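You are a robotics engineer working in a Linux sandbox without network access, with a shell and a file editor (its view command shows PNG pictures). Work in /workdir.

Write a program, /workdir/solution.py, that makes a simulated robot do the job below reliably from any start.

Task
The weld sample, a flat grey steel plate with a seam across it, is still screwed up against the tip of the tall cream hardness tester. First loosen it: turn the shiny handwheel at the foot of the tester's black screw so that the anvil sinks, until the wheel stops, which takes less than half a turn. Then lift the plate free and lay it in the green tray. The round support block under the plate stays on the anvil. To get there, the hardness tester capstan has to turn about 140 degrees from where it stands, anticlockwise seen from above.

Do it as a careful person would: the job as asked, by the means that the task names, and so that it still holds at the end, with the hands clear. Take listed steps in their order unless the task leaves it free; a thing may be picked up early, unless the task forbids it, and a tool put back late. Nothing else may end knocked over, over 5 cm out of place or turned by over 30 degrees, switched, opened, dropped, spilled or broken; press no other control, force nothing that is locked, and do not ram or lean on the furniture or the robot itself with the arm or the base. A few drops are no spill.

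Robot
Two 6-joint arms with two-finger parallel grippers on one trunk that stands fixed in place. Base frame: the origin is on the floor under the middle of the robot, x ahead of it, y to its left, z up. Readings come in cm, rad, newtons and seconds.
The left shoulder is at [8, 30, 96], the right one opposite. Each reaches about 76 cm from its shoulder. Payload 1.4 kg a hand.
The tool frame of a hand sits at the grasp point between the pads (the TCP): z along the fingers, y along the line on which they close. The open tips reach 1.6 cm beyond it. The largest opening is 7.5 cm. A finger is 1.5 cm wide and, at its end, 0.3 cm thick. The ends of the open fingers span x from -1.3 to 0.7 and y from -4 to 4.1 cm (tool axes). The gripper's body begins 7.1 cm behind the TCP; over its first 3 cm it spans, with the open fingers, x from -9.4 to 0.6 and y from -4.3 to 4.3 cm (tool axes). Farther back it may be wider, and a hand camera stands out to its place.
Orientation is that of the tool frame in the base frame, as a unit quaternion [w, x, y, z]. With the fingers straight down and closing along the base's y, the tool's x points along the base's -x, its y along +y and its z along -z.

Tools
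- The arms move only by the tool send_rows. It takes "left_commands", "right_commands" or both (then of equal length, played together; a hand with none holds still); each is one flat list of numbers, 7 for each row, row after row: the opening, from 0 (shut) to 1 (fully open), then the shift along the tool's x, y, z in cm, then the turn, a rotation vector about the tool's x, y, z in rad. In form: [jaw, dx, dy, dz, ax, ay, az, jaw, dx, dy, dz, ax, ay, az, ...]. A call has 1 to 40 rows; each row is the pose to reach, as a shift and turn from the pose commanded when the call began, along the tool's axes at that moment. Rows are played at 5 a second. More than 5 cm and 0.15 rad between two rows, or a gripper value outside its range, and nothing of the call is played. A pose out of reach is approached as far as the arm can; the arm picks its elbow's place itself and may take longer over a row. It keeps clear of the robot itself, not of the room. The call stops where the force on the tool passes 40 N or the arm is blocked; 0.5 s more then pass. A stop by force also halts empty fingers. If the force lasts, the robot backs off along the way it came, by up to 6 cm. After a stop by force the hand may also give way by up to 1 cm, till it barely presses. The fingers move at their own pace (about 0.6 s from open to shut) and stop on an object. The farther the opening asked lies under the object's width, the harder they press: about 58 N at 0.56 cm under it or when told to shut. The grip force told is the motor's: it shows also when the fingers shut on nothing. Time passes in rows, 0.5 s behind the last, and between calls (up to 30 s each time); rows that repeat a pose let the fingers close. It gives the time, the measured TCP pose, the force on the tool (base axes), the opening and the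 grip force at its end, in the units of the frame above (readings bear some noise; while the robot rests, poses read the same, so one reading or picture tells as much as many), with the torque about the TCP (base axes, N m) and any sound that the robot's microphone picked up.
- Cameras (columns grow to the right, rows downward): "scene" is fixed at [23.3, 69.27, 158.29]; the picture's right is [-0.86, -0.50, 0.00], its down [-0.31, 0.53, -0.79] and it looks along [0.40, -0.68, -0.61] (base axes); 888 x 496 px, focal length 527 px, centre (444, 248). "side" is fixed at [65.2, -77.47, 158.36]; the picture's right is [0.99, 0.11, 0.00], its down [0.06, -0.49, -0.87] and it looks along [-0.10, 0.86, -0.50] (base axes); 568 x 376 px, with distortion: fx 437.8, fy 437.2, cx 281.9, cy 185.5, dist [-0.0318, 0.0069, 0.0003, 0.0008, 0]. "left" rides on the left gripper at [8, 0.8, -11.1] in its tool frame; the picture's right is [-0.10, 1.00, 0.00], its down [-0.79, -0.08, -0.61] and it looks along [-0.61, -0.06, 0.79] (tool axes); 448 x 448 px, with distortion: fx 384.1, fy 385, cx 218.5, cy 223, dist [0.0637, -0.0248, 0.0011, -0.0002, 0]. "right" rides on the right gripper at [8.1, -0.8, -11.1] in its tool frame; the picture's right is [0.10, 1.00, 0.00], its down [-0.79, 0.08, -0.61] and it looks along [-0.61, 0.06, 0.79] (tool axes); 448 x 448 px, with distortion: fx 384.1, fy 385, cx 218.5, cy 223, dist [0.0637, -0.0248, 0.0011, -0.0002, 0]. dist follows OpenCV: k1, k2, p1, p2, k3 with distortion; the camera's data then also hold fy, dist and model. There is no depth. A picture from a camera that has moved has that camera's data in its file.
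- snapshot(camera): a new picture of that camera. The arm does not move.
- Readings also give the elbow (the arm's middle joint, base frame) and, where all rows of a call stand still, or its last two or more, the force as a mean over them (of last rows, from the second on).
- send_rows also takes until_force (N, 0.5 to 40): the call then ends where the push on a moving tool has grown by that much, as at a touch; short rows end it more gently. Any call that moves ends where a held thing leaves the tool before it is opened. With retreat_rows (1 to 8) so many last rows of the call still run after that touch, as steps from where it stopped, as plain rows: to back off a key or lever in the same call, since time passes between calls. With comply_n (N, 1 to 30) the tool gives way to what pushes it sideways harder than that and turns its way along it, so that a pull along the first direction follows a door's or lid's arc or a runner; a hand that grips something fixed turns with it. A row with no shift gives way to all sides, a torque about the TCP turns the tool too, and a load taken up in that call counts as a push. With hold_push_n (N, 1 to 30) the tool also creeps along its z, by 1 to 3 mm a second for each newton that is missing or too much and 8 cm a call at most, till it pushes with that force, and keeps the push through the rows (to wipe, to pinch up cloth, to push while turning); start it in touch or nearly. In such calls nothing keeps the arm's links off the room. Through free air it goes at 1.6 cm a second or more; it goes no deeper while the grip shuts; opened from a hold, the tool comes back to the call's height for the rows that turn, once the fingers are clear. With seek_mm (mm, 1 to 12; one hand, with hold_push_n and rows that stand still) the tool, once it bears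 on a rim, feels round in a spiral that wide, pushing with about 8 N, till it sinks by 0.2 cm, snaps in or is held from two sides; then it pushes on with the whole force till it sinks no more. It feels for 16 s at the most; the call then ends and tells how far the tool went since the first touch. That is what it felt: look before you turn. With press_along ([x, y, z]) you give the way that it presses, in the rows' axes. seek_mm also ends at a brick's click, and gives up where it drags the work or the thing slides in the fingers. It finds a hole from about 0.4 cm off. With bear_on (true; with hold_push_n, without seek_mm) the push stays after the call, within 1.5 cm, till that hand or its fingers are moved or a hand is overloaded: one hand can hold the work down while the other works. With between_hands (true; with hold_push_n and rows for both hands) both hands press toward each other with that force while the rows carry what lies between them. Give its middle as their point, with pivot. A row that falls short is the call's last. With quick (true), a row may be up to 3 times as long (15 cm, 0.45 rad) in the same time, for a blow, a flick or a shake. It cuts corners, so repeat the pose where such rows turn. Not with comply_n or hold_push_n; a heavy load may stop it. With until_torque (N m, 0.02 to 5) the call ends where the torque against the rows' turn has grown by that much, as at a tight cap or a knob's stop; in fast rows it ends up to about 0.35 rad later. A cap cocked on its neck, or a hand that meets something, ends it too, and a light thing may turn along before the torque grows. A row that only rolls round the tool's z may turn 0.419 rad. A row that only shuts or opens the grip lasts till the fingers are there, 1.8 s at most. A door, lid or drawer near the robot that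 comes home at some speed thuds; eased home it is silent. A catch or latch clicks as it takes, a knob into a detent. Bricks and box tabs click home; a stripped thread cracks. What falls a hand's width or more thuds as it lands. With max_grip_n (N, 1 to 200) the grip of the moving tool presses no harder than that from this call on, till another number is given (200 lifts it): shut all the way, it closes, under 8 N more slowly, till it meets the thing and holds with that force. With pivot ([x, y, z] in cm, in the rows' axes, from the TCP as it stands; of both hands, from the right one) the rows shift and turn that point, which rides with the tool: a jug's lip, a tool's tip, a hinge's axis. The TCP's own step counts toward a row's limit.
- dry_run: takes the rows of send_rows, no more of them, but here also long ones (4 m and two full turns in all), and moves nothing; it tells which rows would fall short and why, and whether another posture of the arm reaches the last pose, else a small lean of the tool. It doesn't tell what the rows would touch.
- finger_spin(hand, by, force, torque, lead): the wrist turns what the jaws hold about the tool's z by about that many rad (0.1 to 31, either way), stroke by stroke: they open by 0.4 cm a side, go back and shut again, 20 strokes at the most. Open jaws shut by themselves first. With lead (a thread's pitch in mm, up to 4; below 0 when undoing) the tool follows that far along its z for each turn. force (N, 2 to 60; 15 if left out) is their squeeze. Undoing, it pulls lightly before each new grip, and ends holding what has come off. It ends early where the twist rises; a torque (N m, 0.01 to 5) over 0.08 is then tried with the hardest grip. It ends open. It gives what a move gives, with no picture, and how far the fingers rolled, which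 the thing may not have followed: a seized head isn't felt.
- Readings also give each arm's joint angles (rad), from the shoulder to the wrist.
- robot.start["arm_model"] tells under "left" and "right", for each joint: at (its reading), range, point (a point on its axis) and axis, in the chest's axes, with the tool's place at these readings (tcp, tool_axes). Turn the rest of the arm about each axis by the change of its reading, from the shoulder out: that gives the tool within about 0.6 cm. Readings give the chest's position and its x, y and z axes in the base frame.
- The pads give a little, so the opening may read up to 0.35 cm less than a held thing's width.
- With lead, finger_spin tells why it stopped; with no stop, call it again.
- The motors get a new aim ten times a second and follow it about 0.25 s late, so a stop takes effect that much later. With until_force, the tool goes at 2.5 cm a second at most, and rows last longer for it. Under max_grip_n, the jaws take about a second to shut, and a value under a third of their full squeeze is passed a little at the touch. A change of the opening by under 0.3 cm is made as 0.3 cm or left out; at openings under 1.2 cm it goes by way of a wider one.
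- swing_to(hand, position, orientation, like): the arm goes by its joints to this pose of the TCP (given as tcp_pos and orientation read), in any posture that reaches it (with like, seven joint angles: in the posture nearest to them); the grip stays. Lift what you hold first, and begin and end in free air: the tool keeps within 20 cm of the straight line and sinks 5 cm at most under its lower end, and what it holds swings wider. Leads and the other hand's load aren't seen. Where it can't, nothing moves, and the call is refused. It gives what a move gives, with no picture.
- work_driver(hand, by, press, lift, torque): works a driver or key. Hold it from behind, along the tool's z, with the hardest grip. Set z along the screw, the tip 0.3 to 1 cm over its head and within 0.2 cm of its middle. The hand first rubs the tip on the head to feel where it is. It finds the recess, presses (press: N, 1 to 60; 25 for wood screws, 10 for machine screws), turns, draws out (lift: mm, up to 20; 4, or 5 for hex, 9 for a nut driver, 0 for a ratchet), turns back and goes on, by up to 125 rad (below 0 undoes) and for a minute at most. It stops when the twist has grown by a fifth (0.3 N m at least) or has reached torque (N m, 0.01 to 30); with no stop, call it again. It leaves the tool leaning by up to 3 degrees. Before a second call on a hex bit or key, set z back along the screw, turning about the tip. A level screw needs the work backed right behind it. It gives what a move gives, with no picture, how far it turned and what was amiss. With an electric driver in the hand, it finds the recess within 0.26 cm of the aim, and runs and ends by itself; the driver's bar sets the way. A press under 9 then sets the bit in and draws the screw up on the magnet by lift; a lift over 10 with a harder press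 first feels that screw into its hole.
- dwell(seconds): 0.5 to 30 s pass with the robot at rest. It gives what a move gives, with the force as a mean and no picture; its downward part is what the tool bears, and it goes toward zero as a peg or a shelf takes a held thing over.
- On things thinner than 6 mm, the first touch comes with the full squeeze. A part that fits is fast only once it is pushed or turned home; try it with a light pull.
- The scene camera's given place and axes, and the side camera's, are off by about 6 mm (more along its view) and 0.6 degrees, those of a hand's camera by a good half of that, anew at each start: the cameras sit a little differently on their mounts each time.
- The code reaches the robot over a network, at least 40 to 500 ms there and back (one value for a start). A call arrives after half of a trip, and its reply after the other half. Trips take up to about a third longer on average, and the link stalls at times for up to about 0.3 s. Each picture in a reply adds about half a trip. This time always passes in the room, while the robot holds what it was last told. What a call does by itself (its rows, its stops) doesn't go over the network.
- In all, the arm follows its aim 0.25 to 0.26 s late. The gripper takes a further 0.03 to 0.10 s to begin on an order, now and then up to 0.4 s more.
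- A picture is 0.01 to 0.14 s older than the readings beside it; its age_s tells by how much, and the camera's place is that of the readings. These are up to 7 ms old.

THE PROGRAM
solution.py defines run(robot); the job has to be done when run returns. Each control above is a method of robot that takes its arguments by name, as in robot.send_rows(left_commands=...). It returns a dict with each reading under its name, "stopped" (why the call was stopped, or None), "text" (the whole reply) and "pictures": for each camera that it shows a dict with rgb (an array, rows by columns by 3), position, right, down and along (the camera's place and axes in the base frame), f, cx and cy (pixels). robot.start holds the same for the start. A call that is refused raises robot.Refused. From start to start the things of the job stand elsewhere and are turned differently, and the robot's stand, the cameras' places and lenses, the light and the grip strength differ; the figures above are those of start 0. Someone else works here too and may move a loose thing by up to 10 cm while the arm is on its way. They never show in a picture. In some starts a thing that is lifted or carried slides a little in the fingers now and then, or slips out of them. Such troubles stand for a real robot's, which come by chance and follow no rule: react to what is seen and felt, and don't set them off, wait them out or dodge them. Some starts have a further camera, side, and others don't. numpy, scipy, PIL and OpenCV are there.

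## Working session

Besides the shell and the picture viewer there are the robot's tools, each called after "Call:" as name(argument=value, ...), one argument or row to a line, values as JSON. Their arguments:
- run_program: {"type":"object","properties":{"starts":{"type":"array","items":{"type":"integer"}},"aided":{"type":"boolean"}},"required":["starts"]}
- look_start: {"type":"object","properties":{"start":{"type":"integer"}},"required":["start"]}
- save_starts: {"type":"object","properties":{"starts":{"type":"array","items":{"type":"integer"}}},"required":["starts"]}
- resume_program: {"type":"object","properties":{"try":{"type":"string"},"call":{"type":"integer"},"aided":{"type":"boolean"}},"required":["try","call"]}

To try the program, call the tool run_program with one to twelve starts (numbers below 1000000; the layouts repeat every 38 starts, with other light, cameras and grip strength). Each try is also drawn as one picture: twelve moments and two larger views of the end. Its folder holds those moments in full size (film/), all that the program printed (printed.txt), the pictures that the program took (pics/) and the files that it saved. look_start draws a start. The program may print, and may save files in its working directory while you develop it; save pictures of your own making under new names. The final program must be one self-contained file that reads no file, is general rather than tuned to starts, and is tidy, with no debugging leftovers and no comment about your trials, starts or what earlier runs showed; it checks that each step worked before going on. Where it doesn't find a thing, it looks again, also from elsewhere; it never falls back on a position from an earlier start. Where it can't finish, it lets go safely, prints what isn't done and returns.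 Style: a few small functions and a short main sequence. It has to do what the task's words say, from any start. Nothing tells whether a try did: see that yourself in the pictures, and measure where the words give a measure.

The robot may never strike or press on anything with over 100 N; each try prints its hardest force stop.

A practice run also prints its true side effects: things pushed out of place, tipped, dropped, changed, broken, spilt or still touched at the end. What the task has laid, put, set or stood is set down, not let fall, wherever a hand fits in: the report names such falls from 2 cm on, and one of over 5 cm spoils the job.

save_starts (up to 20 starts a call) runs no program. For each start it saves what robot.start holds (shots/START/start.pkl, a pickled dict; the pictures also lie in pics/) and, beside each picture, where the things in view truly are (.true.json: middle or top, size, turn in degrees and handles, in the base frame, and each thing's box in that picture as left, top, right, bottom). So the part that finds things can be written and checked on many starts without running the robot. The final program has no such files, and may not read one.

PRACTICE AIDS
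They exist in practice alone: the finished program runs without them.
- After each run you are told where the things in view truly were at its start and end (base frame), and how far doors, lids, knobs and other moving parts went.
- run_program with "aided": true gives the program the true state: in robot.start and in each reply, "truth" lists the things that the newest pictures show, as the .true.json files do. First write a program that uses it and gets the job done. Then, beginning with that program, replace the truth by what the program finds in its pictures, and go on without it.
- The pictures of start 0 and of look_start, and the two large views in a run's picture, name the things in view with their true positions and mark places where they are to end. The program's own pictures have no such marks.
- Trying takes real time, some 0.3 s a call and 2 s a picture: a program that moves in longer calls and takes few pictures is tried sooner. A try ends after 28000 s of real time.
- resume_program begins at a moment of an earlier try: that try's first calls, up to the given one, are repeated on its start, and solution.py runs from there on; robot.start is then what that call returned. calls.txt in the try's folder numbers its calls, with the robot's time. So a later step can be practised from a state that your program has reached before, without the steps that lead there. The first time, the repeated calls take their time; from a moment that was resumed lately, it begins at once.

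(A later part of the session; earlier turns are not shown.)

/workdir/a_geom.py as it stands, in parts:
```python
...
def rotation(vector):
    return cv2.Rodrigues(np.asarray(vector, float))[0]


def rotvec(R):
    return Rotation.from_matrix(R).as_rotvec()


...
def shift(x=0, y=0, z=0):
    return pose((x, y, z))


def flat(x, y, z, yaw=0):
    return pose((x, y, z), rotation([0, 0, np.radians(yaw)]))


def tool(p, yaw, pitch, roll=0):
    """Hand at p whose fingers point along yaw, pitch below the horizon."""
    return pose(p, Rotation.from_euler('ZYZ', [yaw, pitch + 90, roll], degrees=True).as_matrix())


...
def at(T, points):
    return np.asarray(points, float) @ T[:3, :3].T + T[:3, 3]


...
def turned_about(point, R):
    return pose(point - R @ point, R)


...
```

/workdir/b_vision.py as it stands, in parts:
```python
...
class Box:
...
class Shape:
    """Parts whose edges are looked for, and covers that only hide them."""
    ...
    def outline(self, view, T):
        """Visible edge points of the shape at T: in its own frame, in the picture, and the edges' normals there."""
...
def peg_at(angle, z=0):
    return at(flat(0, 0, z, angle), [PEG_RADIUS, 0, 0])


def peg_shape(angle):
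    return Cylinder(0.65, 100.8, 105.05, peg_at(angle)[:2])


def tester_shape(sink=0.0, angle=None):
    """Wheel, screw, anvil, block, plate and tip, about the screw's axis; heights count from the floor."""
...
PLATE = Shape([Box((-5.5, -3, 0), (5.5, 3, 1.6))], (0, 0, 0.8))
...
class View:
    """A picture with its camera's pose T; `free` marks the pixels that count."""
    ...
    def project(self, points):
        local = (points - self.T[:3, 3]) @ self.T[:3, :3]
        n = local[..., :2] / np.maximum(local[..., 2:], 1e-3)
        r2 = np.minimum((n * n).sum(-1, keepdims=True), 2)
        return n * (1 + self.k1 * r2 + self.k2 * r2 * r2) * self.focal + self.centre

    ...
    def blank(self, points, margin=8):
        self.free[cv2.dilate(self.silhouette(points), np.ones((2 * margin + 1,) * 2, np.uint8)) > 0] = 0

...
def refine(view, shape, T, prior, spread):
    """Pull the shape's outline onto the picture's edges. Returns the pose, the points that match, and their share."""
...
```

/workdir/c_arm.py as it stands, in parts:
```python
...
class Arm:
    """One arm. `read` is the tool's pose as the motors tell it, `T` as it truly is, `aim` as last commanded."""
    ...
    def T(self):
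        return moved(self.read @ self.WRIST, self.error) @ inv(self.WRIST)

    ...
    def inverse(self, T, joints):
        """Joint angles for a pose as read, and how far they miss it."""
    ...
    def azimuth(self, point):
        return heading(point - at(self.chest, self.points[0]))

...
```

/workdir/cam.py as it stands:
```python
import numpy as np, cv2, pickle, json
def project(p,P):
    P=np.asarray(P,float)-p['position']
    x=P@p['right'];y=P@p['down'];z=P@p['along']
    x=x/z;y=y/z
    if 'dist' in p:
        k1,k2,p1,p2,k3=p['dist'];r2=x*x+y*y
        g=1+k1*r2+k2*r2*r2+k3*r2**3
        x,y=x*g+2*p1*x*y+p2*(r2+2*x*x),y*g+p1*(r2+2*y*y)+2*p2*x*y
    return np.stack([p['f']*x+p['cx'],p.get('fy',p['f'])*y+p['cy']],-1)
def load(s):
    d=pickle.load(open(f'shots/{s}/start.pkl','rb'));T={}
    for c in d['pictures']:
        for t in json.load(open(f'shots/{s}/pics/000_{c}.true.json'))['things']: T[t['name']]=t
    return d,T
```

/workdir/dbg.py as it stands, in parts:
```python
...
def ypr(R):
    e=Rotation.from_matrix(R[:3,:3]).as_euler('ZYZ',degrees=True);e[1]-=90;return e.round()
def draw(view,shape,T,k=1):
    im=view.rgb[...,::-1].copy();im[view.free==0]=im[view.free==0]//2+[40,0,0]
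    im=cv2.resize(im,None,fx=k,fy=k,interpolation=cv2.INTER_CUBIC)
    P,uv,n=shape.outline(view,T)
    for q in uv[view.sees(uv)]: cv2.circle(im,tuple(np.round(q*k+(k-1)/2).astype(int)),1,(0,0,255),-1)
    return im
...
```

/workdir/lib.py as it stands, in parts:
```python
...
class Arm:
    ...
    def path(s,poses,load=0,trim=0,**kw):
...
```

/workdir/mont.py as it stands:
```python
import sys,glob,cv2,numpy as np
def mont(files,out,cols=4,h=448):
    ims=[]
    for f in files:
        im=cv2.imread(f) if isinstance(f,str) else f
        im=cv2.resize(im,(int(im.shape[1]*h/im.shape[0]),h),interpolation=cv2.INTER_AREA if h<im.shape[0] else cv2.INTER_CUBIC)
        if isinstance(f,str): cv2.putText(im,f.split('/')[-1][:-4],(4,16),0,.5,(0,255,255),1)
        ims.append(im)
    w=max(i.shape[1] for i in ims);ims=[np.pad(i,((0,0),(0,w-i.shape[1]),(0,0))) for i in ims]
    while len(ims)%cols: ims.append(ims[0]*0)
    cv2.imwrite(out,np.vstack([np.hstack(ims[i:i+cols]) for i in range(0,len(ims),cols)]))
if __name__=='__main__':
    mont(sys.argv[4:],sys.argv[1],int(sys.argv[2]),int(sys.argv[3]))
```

View /workdir/v/a.png

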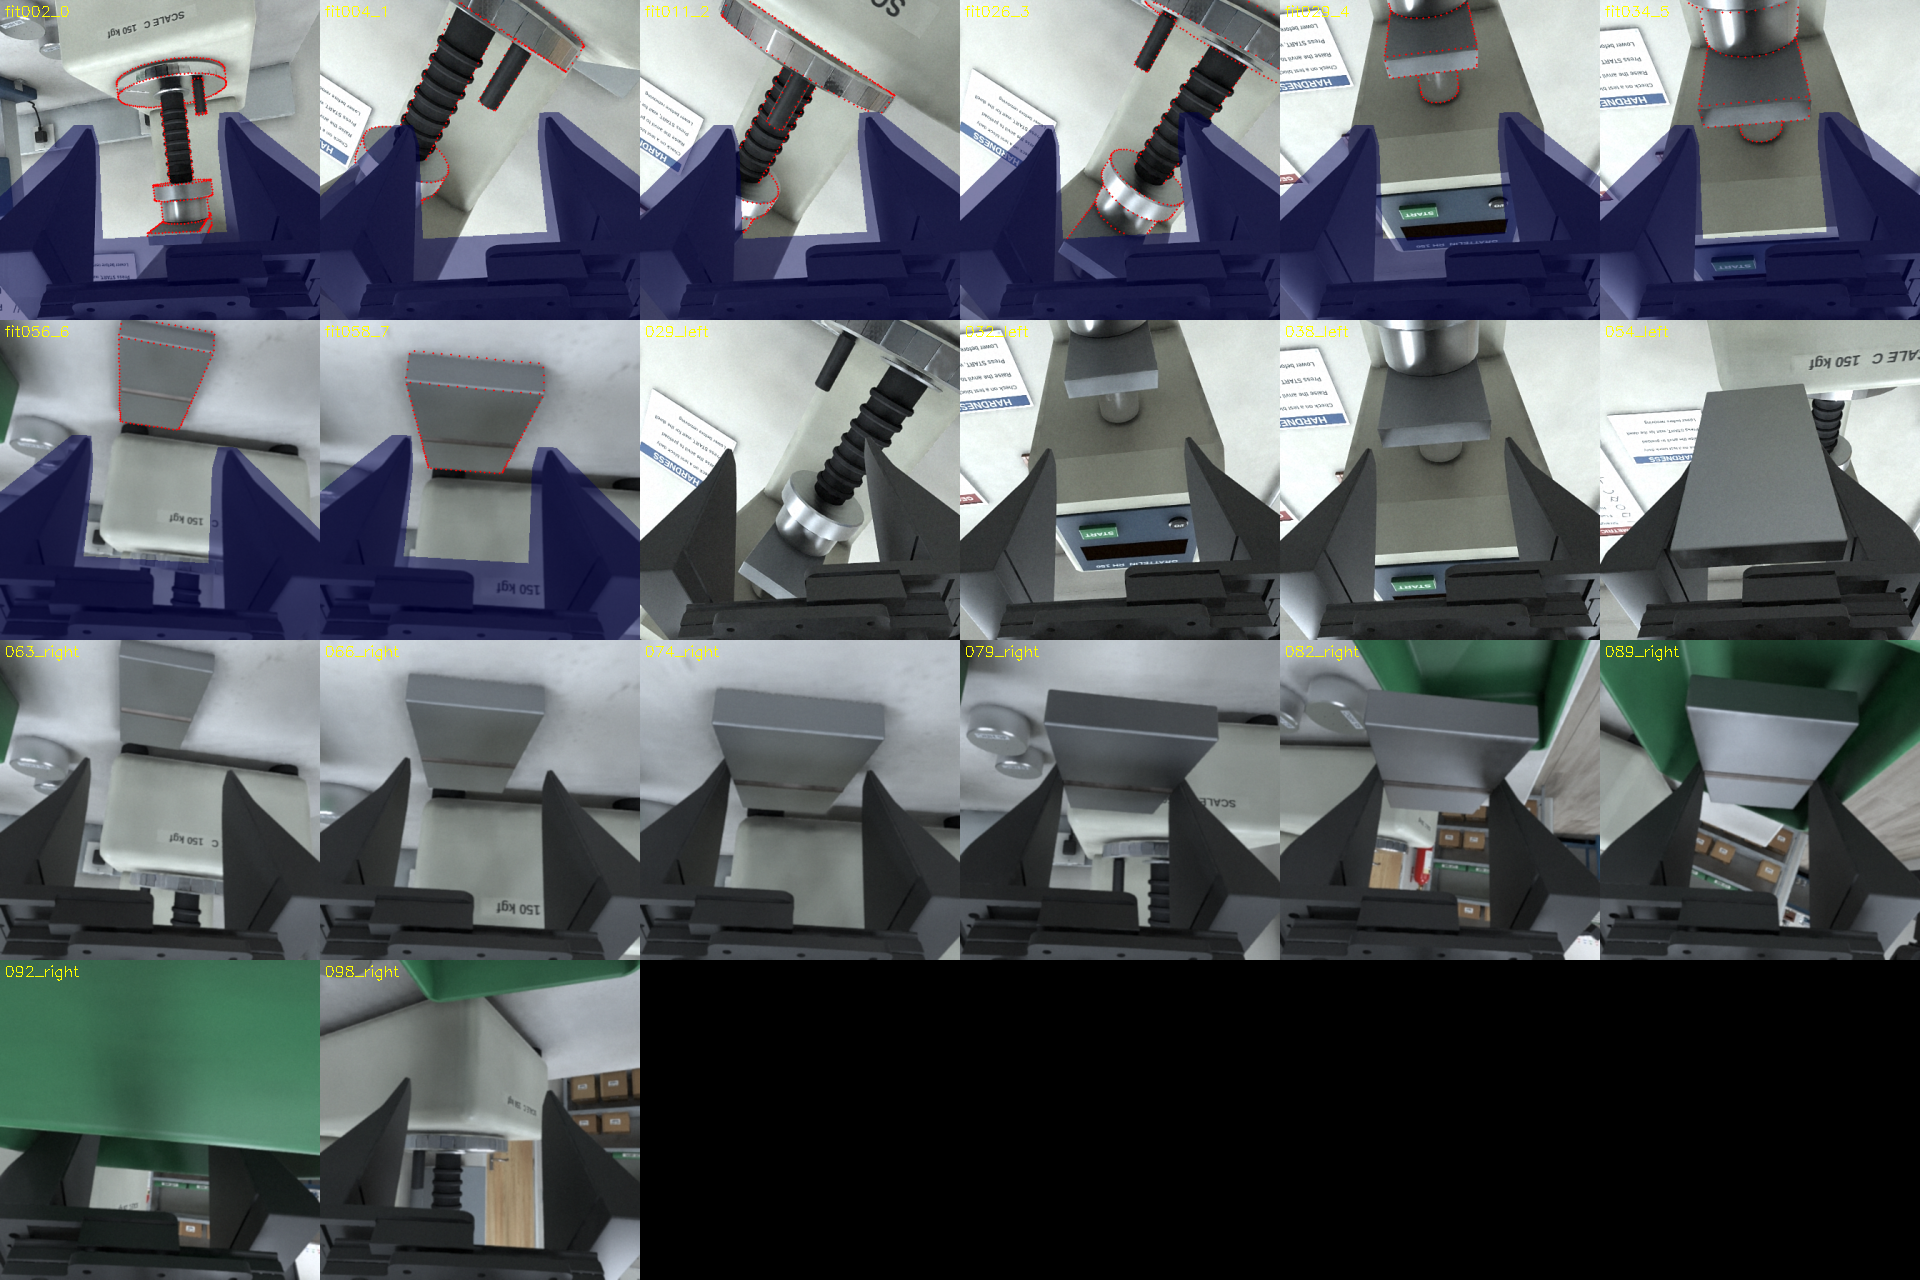

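```bash
cd /workdir && cat > off.py <<'E'
import os,json,glob
for f in ['a_geom.py','b_vision.py','c_arm.py','d_find.py','e_steps.py','dbg.py']:
    if os.path.exists(f): exec(open(f).read())
fit=_fit
from cam import load
from mont import mont
class Rb: pass
rb=Rb();rb.start=load(11)[0]
L=Arm(rb,'left');Rr=Arm(rb,'right')
def picfile(f):
    d=json.load(open(f[:-4]+'.json'));d['rgb']=cv2.imread(f)[...,::-1];return d
E
cat > t6.py <<'E'
exec(open('off.py').read())
fs=sorted(glob.glob('runs/011_start11/pics/*left.png'));print([f[-12:-9] for f in fs])
ims=[]
for f,a,tcp in [(fs[4],168,tool((65.4,7.6,103.9),-22,8,-35)),(fs[5],270,tool((70.3,-.2,103.9),-23,8,-35)),(fs[6],270,tool((70.2,.1,103.4),-25,12,-35))]:
    v=View(picfile(f));v.T=tcp@L.mount
    finger = np.array([(0.5, 0, 1.7), (0.5, 0.4, 1.7), (-0.9, 0, 1.7), (0.7, 2.2, -4), (0.7, 2.5, -6.5), (0.7, 0, -6.5),(-9.4, 0, -6.5)]) + [0, .65, 0]
    for part in finger, finger * [1, -1, 1], Box((-9, -4.5, -8), (0.7, 4.5, -5.8)).corners: v.blank(at(tcp, part),3)
    T0=shift(74.2,5);sh=tester_shape(.3,a);T,s=fit(v,sh,[T0]);true=T0@inv(T)@tcp
    print(s,true[:3,3],ypr(true),'peg in tool',at(inv(true)@T0,peg_at(a,103.5)));ims.append(draw(v,sh,T))
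ims+=[cv2.imread(f)[130:300,440:630] for f in sorted(glob.glob('runs/011_start11/pics/*scene.png'))[1:6:2]]
mont([(255*(x/255.)**.7).astype('uint8') for x in ims],'v/a.png',3,448)
E
python3 t6.py
```

```text
['000', '002', '005', '013', '020', '023', '026', '029', '032', '038', '054']
0.492661466564189 [ 63.9   7.8 103.7] [-23.  10. -36.] peg in tool [-0.8 -0.1  5.1]
0.5188369022923354 [ 68.7   0.1 102.9] [-24.   6. -37.] peg in tool [-1.9  0.6  5.2]
0.5548866757335473 [ 70.5  -0.2 102.4] [-26.  16. -37.] peg in tool [-2.4 -0.1  3.1]
```

View /workdir/v/a.png

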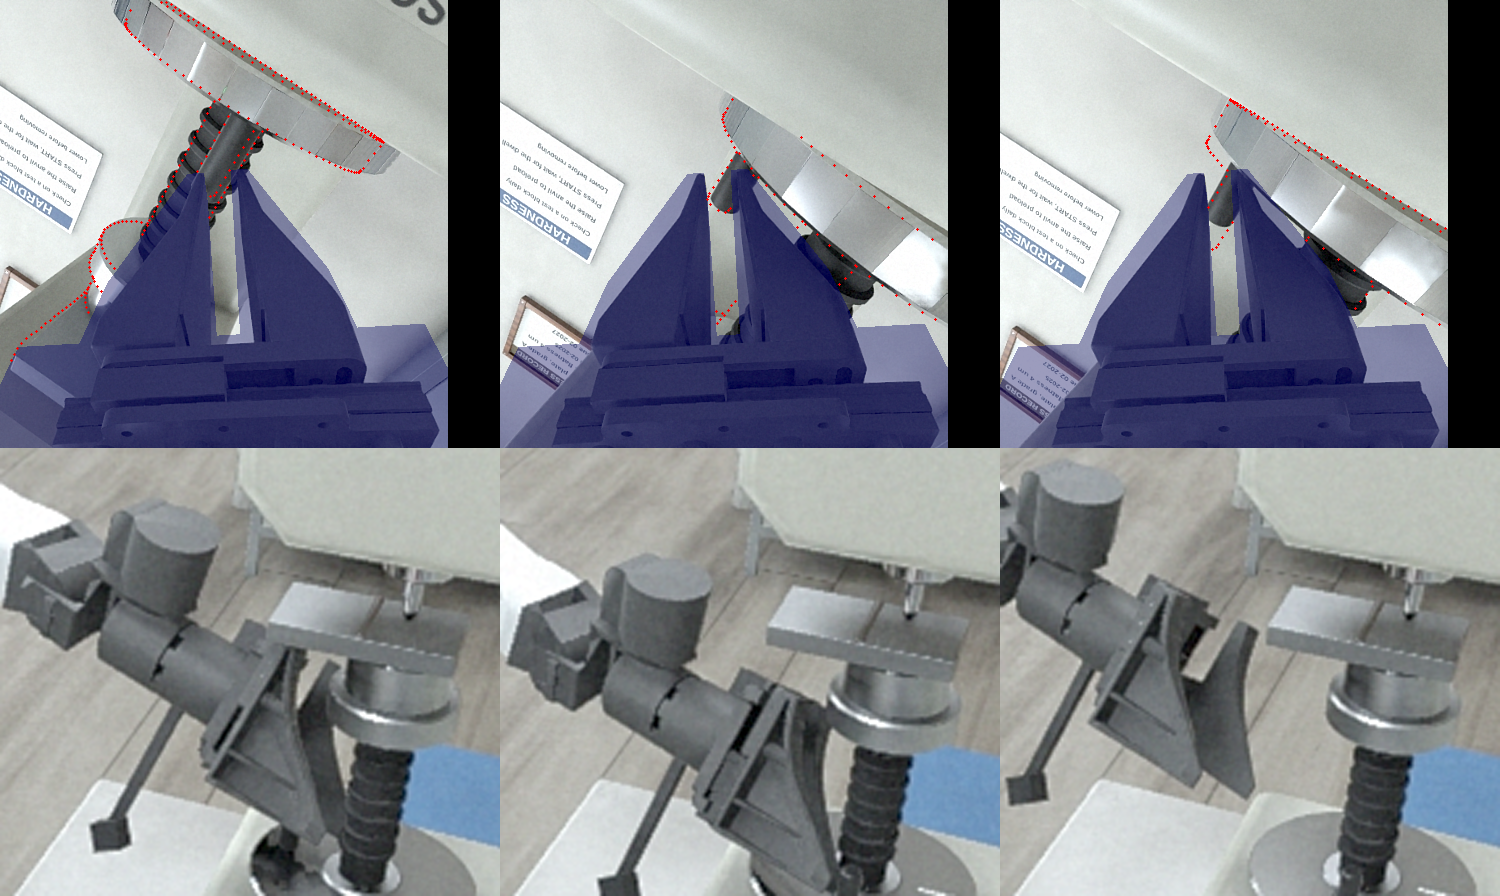

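```bash
cd /workdir && cat > t6.py <<'E'
exec(open('off.py').read())
fs=sorted(glob.glob('runs/011_start11/pics/*scene.png'));print([f[-13:-10] for f in fs])
ims=[]
for f,a,tcp in [(fs[1],168,tool((70,2.6,105.3),-16,13,-33)),(fs[3],270,tool((70.3,-.2,103.9),-23,8,-35)),(fs[4],270,tool((70.2,.1,103.4),-25,12,-35))]:
    v=View(picfile(f));T0=shift(74.2,5);sh=tester_shape(.3,a);T,g,s=refine(v,sh,T0,T0,[1,1,1,.01,.01,.01])
    k=6;im=cv2.resize((255*(v.rgb[...,::-1]/255.)**.6).astype('uint8'),None,fx=k,fy=k,interpolation=cv2.INTER_CUBIC)
    w=3.75 if a<200 else .65
    P=[(x,s*w,z) for s in (1,-1) for x,z in [(0,1.7),(.6,0),(.6,-3),(.6,-6.5),(-9.4,-6.5)]]+[(8,.8,-11.1)]
    for q in v.project(at(T@inv(T0)@tcp,P)): cv2.circle(im,tuple((q*k+k/2).astype(int)),4,(0,0,255),-1)
    for q in Shape([peg_shape(a)],0).outline(v,T)[1]: cv2.circle(im,tuple((q*k+k/2).astype(int)),1,(0,255,255),-1)
    ims.append(im[190*k:330*k,480*k:600*k])
cv2.imwrite('v/a.png',np.hstack(ims))
E
python3 t6.py
```

```text
['000', '009', '011', '022', '025', '030', '048', '050', '053', '056', '058', '061', '073', '076', '078', '081', '088', '091', '094', '099']
```

View /workdir/v/a.png

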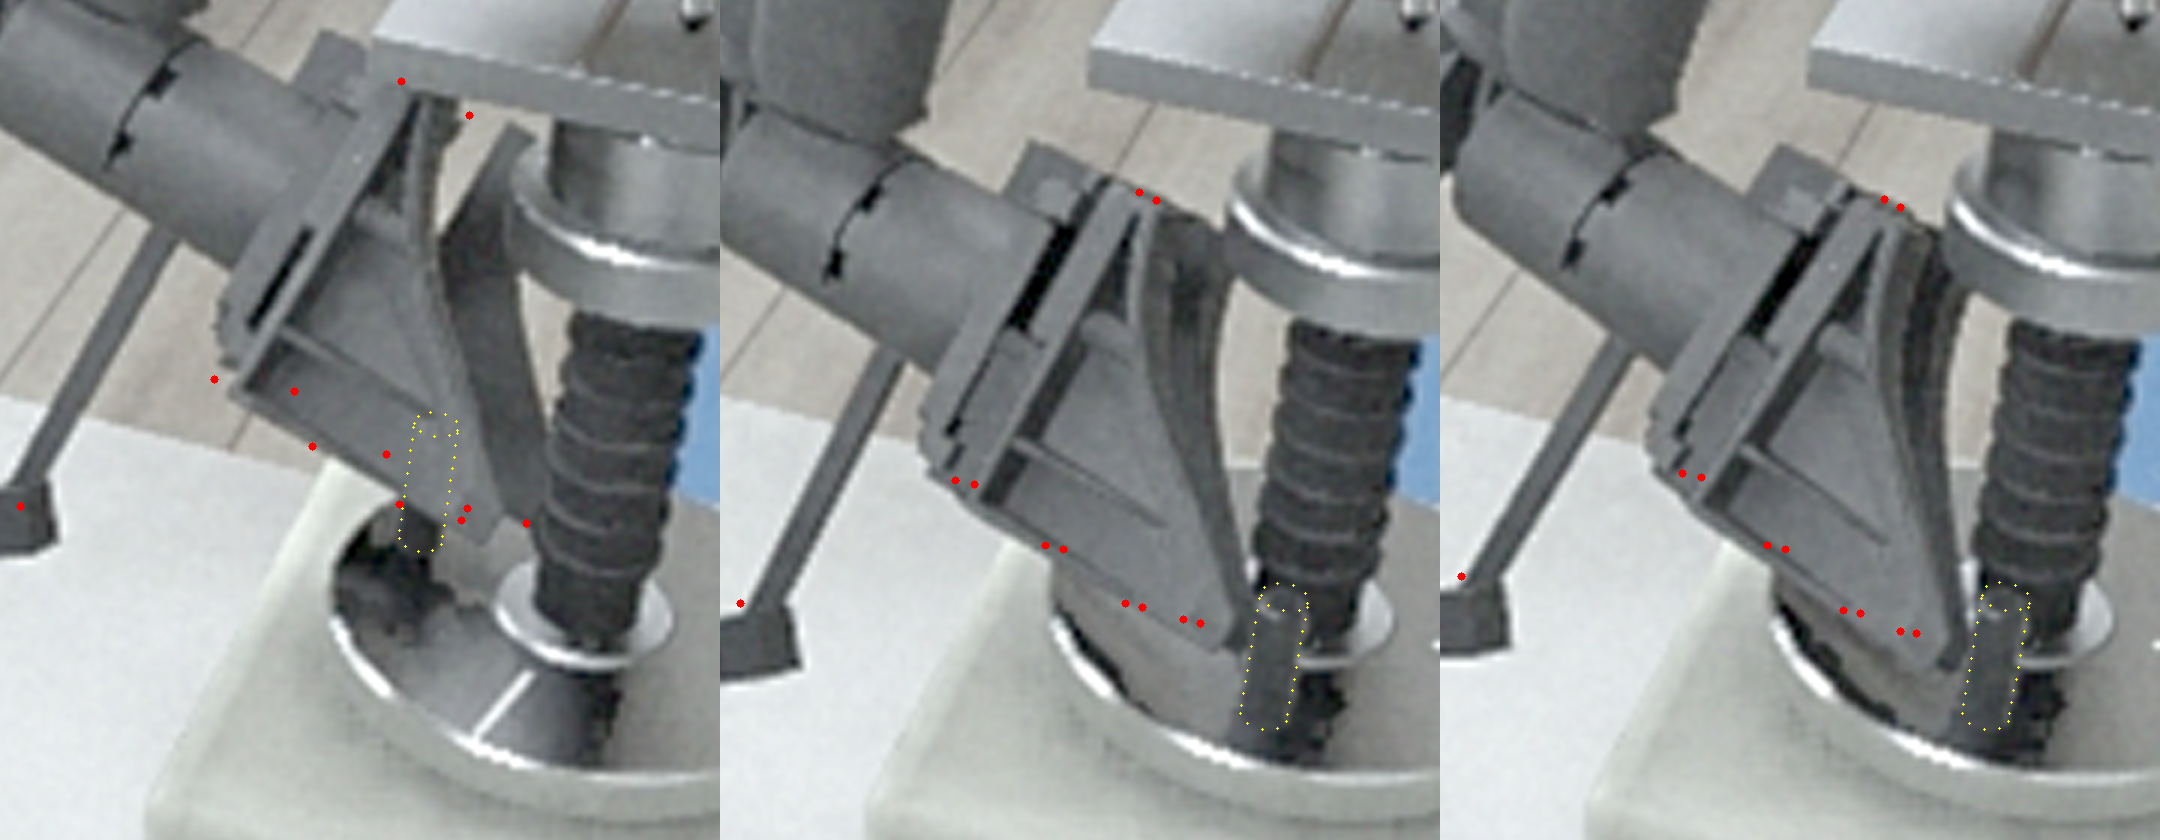

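```bash
cd /workdir && cat > t7.py <<'E'
exec(open('off.py').read())
out=[]
for side in ('left','right'):
    W=[];base=None
    for s in range(20):
        rb.start=load(s)[0];A=Arm(rb,side);v=View(rb.start['pictures'][side]);v.T=A.mount
        if s<4: print(side,s,A.mount[:3,3].round(2).tolist(),np.degrees(rotvec(A.mount[:3,:3])),v.focal,v.centre,A.width)
        if base is None: base=A.mount;pickle.dump(base,open(f'v/base_{side}.pkl','wb'))
        u,w=np.meshgrid(np.arange(896),np.arange(896));rays=np.stack([(u-448)/768,(w-448)/768,np.ones(u.shape)],-1)*14
        uv=v.project(at(base,rays.reshape(-1,3))).reshape(896,896,2).astype(np.float32)
        g=cv2.remap(cv2.cvtColor(v.rgb,cv2.COLOR_RGB2GRAY),uv,None,cv2.INTER_LINEAR).astype(float)
        f=np.median(g[600:680,60:160]);W.append(g<f*1.35+6)
    m=np.mean(W,0);im=cv2.applyColorMap((m*255).astype('uint8'),cv2.COLORMAP_JET);out.append(im[250:750])
    np.save(f'v/mean_{side}.npy',m)
cv2.imwrite('v/a.png',np.hstack(out))
E
python3 t7.py
```

```text
left 0 [8.0, 0.8, -11.16] [-28.3 -31.4  91.8] [384.1 385. ] [218.  222.5] 7.5
left 1 [8.02, 0.79, -11.18] [-28.3 -31.4  91.7] [384.1 385. ] [218.  222.5] 7.5
left 2 [8.05, 0.77, -11.13] [-28.4 -31.4  91.6] [384.1 385. ] [218.  222.5] 7.5
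left 3 [8.03, 0.82, -11.17] [-28.4 -31.4  91.7] [384.1 385. ] [218.  222.5] 7.5
right 0 [7.98, -0.83, -11.05] [-30.6 -27.9  81.1] [384.1 385. ] [218.  222.5] 7.5
right 1 [7.96, -0.72, -11.07] [-30.6 -27.7  81. ] [384.1 385. ] [218.  222.5] 7.5
right 2 [8.01, -0.72, -11.1] [-30.5 -27.7  81.1] [384.1 385. ] [218.  222.5] 7.5
right 3 [8.04, -0.67, -11.08] [-30.6 -27.6  81.2] [384.1 385. ] [218.  222.5] 7.5
```

View /workdir/v/a.png

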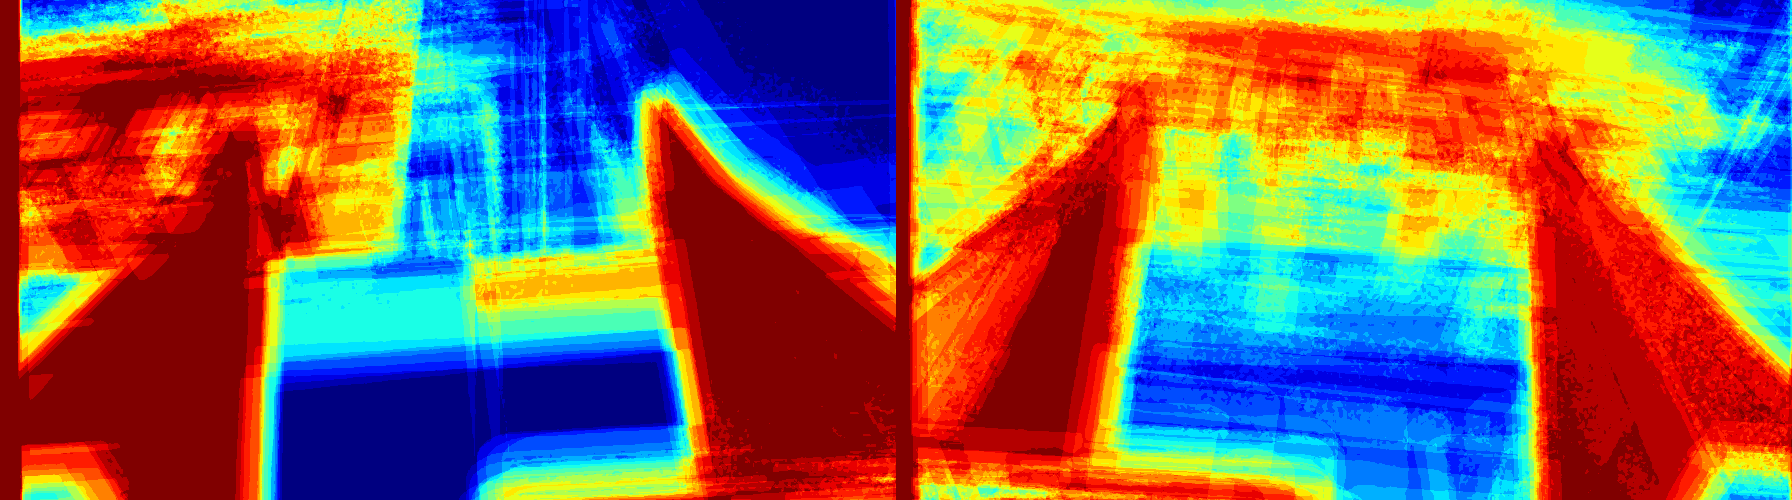

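```bash
cd /workdir && cat > t7.py <<'E'
exec(open('off.py').read())
def inhand(f,A,guess):
    v=View(picfile(f));v.T=A.mount;T,s=fit(v,PLATE,[guess]);h=inv(T);print(f[-13:],'%.2f'%s,h[:3,3],ypr(h))
inhand('runs/011_start11/pics/054_left.png',L,inv(tool((-.8,0,.9),0,-12)))
G=lambda P,th:P@tool((0,0,.9),0,th)@shift(.3,0,-.8)
print(G(np.eye(4),55)[:3,3])
for n in (74,79,82): inhand('runs/011_start11/pics/%03d_right.png'%n,Rr,inv(G(np.eye(4),55)))
def margin(A,T):
    q,m=A.inverse(T,A.zero)
    if m>.1: return -1
    return min(q[2]-.24-.3,(np.minimum(q-A.limits[:,0],A.limits[:,1]-q)).min())
def lean(A,T,d):
    a=np.radians(A.azimuth(T[:3,3]));return turned_about(T[:3,3],rotation(np.radians(d)*np.array([np.sin(a),-np.cos(a),0])))@T
for piv,tr in [((79.2,20),(56.1,-13.7,90)),((74.2,20),(53.6,-15.9,87)),((74.2,5),(55.1,-22.4,91)),((74.2,5),(51.9,-28,-78)),((79.2,20),(59.8,-6,-23)),((79.2,20),(61.9,-14.8,0))]:
    print(piv,tr)
    for A in (Rr,L):
        for th in (90,80,70,60,50,40):
            o=[]
            for f in (0,180):
                for z in (0,6,10):
                    T=G(flat(tr[0],tr[1],86.4+z,tr[2]+f),th)
                    o.append(next((d for d in range(0,45,3) if margin(A,lean(A,T,d))>.1),'-'))
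            sp=[y for y in range(-12,26,4) if margin(A,G(flat(piv[0]-22.5,y,86,0),th))>.1]
            if o[0]!='-' and o[0]<20 or o[3]!='-' and o[3]<20: print('  ',A.side,th,o[:3],o[3:],'pick y',sp[:1],sp[-1:])
E
python3 t7.py
```

```text
/054_left.png 0.84 [-0.5 -0.1  1.3] [-0. -8. -0.]
[-0.7  0.   1.4]
074_right.png 0.55 [-1.3  0.3  2.4] [ 0. 54. -1.]
079_right.png 0.71 [-1.1 -0.2  2.4] [-0. 54. -0.]
082_right.png 0.64 [-0.8 -0.2  2.3] [-1. 54. -1.]
(79.2, 20) (56.1, -13.7, 90)
   right 90 [12, 18, 21] [6, 12, 15] pick y [] []
   right 80 [9, 12, 18] [9, 15, 18] pick y [] []
   right 70 [6, 9, 15] [12, 18, 21] pick y [-12] [-12]
   right 60 [3, 9, 12] ['-', '-', '-'] pick y [-12] [-4]
   right 50 [0, 6, 9] ['-', '-', '-'] pick y [-12] [4]
   right 40 [0, 3, 6] ['-', '-', '-'] pick y [-12] [8]
   left 40 ['-', '-', '-'] [15, 18, 21] pick y [-8] [24]
(74.2, 20) (53.6, -15.9, 87)
   right 90 [3, 9, 15] [0, 6, 12] pick y [] []
   right 80 [0, 6, 12] [3, 9, 15] pick y [-12] [-12]
   right 70 [0, 3, 9] ['-', '-', '-'] pick y [-12] [-4]
   right 60 [0, 0, 6] ['-', '-', '-'] pick y [-12] [4]
   right 50 [0, 0, 3] ['-', '-', '-'] pick y [-12] [8]
   right 40 [0, 0, 0] ['-', '-', '-'] pick y [-12] [12]
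   left 50 ['-', '-', '-'] [18, 24, 27] pick y [-8] [24]
   left 40 ['-', '-', '-'] [12, 18, 21] pick y [-12] [24]
(74.2, 5) (55.1, -22.4, 91)
   right 90 [3, 9, 15] [0, 6, 12] pick y [] []
   right 80 [0, 6, 12] [3, 9, 12] pick y [-12] [-12]
   right 70 [0, 6, 12] [3, 9, 15] pick y [-12] [-4]
   right 60 [0, 6, 12] [6, 12, 18] pick y [-12] [4]
   right 50 [0, 6, 12] ['-', '-', '-'] pick y [-12] [8]
   right 40 [0, 9, 12] ['-', '-', '-'] pick y [-12] [12]
(74.2, 5) (51.9, -28, -78)
   right 90 [0, 3, 9] [0, 3, 6] pick y [] []
   right 80 [0, 3, 9] [0, 3, 9] pick y [-12] [-12]
   right 70 [0, 0, 6] [0, 6, 12] pick y [-12] [-4]
   right 60 [0, 0, 6] [3, 9, 15] pick y [-12] [4]
   right 50 [0, 0, 6] ['-', '-', '-'] pick y [-12] [8]
   right 40 [0, 0, 6] ['-', '-', '-'] pick y [-12] [12]
(79.2, 20) (59.8, -6, -23)
   right 70 [15, 18, 24] ['-', '-', '-'] pick y [-12] [-12]
   right 60 [9, 12, 18] ['-', '-', '-'] pick y [-12] [-4]
   right 50 [0, 6, 9] ['-', '-', '-'] pick y [-12] [4]
   right 40 [0, 0, 3] ['-', '-', '-'] pick y [-12] [8]
   left 60 [15, 18, 24] ['-', '-', '-'] pick y [4] [24]
   left 50 [3, 9, 12] ['-', '-', '-'] pick y [-4] [24]
   left 40 [0, 0, 3] ['-', '-', '-'] pick y [-8] [24]
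(79.2, 20) (61.9, -14.8, 0)
   right 80 [18, 24, 27] ['-', '-', '-'] pick y [] []
   right 70 [9, 15, 18] ['-', '-', '-'] pick y [-12] [-12]
   right 60 [0, 3, 9] ['-', '-', '-'] pick y [-12] [-4]
   right 50 [0, 0, 0] ['-', '-', '-'] pick y [-12] [4]
   right 40 [0, 0, 0] ['-', '-', '-'] pick y [-12] [8]
```

```bash
cd /workdir && cat > t6.py <<'E'
exec(open('off.py').read())
ims=[]
for n,P,h in [(53,flat(55.4,-3,95.4),tool((-.5,-.1,1.3),0,-8)),(73,flat(57,-2.2,86),tool((-1.3,.3,2.4),0,54)),(78,flat(54.3,-2,97.1),tool((-1.1,-.2,2.4),0,54))]:
    v=View(picfile('runs/011_start11/pics/%03d_scene.png'%n));T0=shift(74.2,5);T,g,s=refine(v,tester_shape(.39,270),T0,T0,[1,1,1,.01,.01,.01])
    P=T@inv(T0)@P;P,g,s=refine(v,PLATE,P,P,[.5,.5,.5,.03,.03,.03]);tcp=P@h
    k=8;im=cv2.resize((255*(v.rgb[...,::-1]/255.)**.6).astype('uint8'),None,fx=k,fy=k,interpolation=cv2.INTER_CUBIC)
    w=3.75 if n==73 else 3
    for q in v.project(at(tcp,[(x,-w,z) for x,z in [(0,1.6),(0,2.6),(.6,0),(.6,-3),(.6,-6.5),(-9.4,-6.5)]])): cv2.circle(im,tuple((q*k+k/2).astype(int)),3,(0,0,255),-1)
    for q in PLATE.outline(v,P)[1]: cv2.circle(im,tuple((q*k+k/2).astype(int)),1,(0,255,255),-1)
    u,w=v.project(tcp[:3,3]).astype(int);ims.append(im[(w-50)*k:(w+25)*k,(u-45)*k:(u+35)*k])
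cv2.imwrite('v/a.png',np.hstack(ims))
E
python3 t6.py
```

```text
(no output)
```

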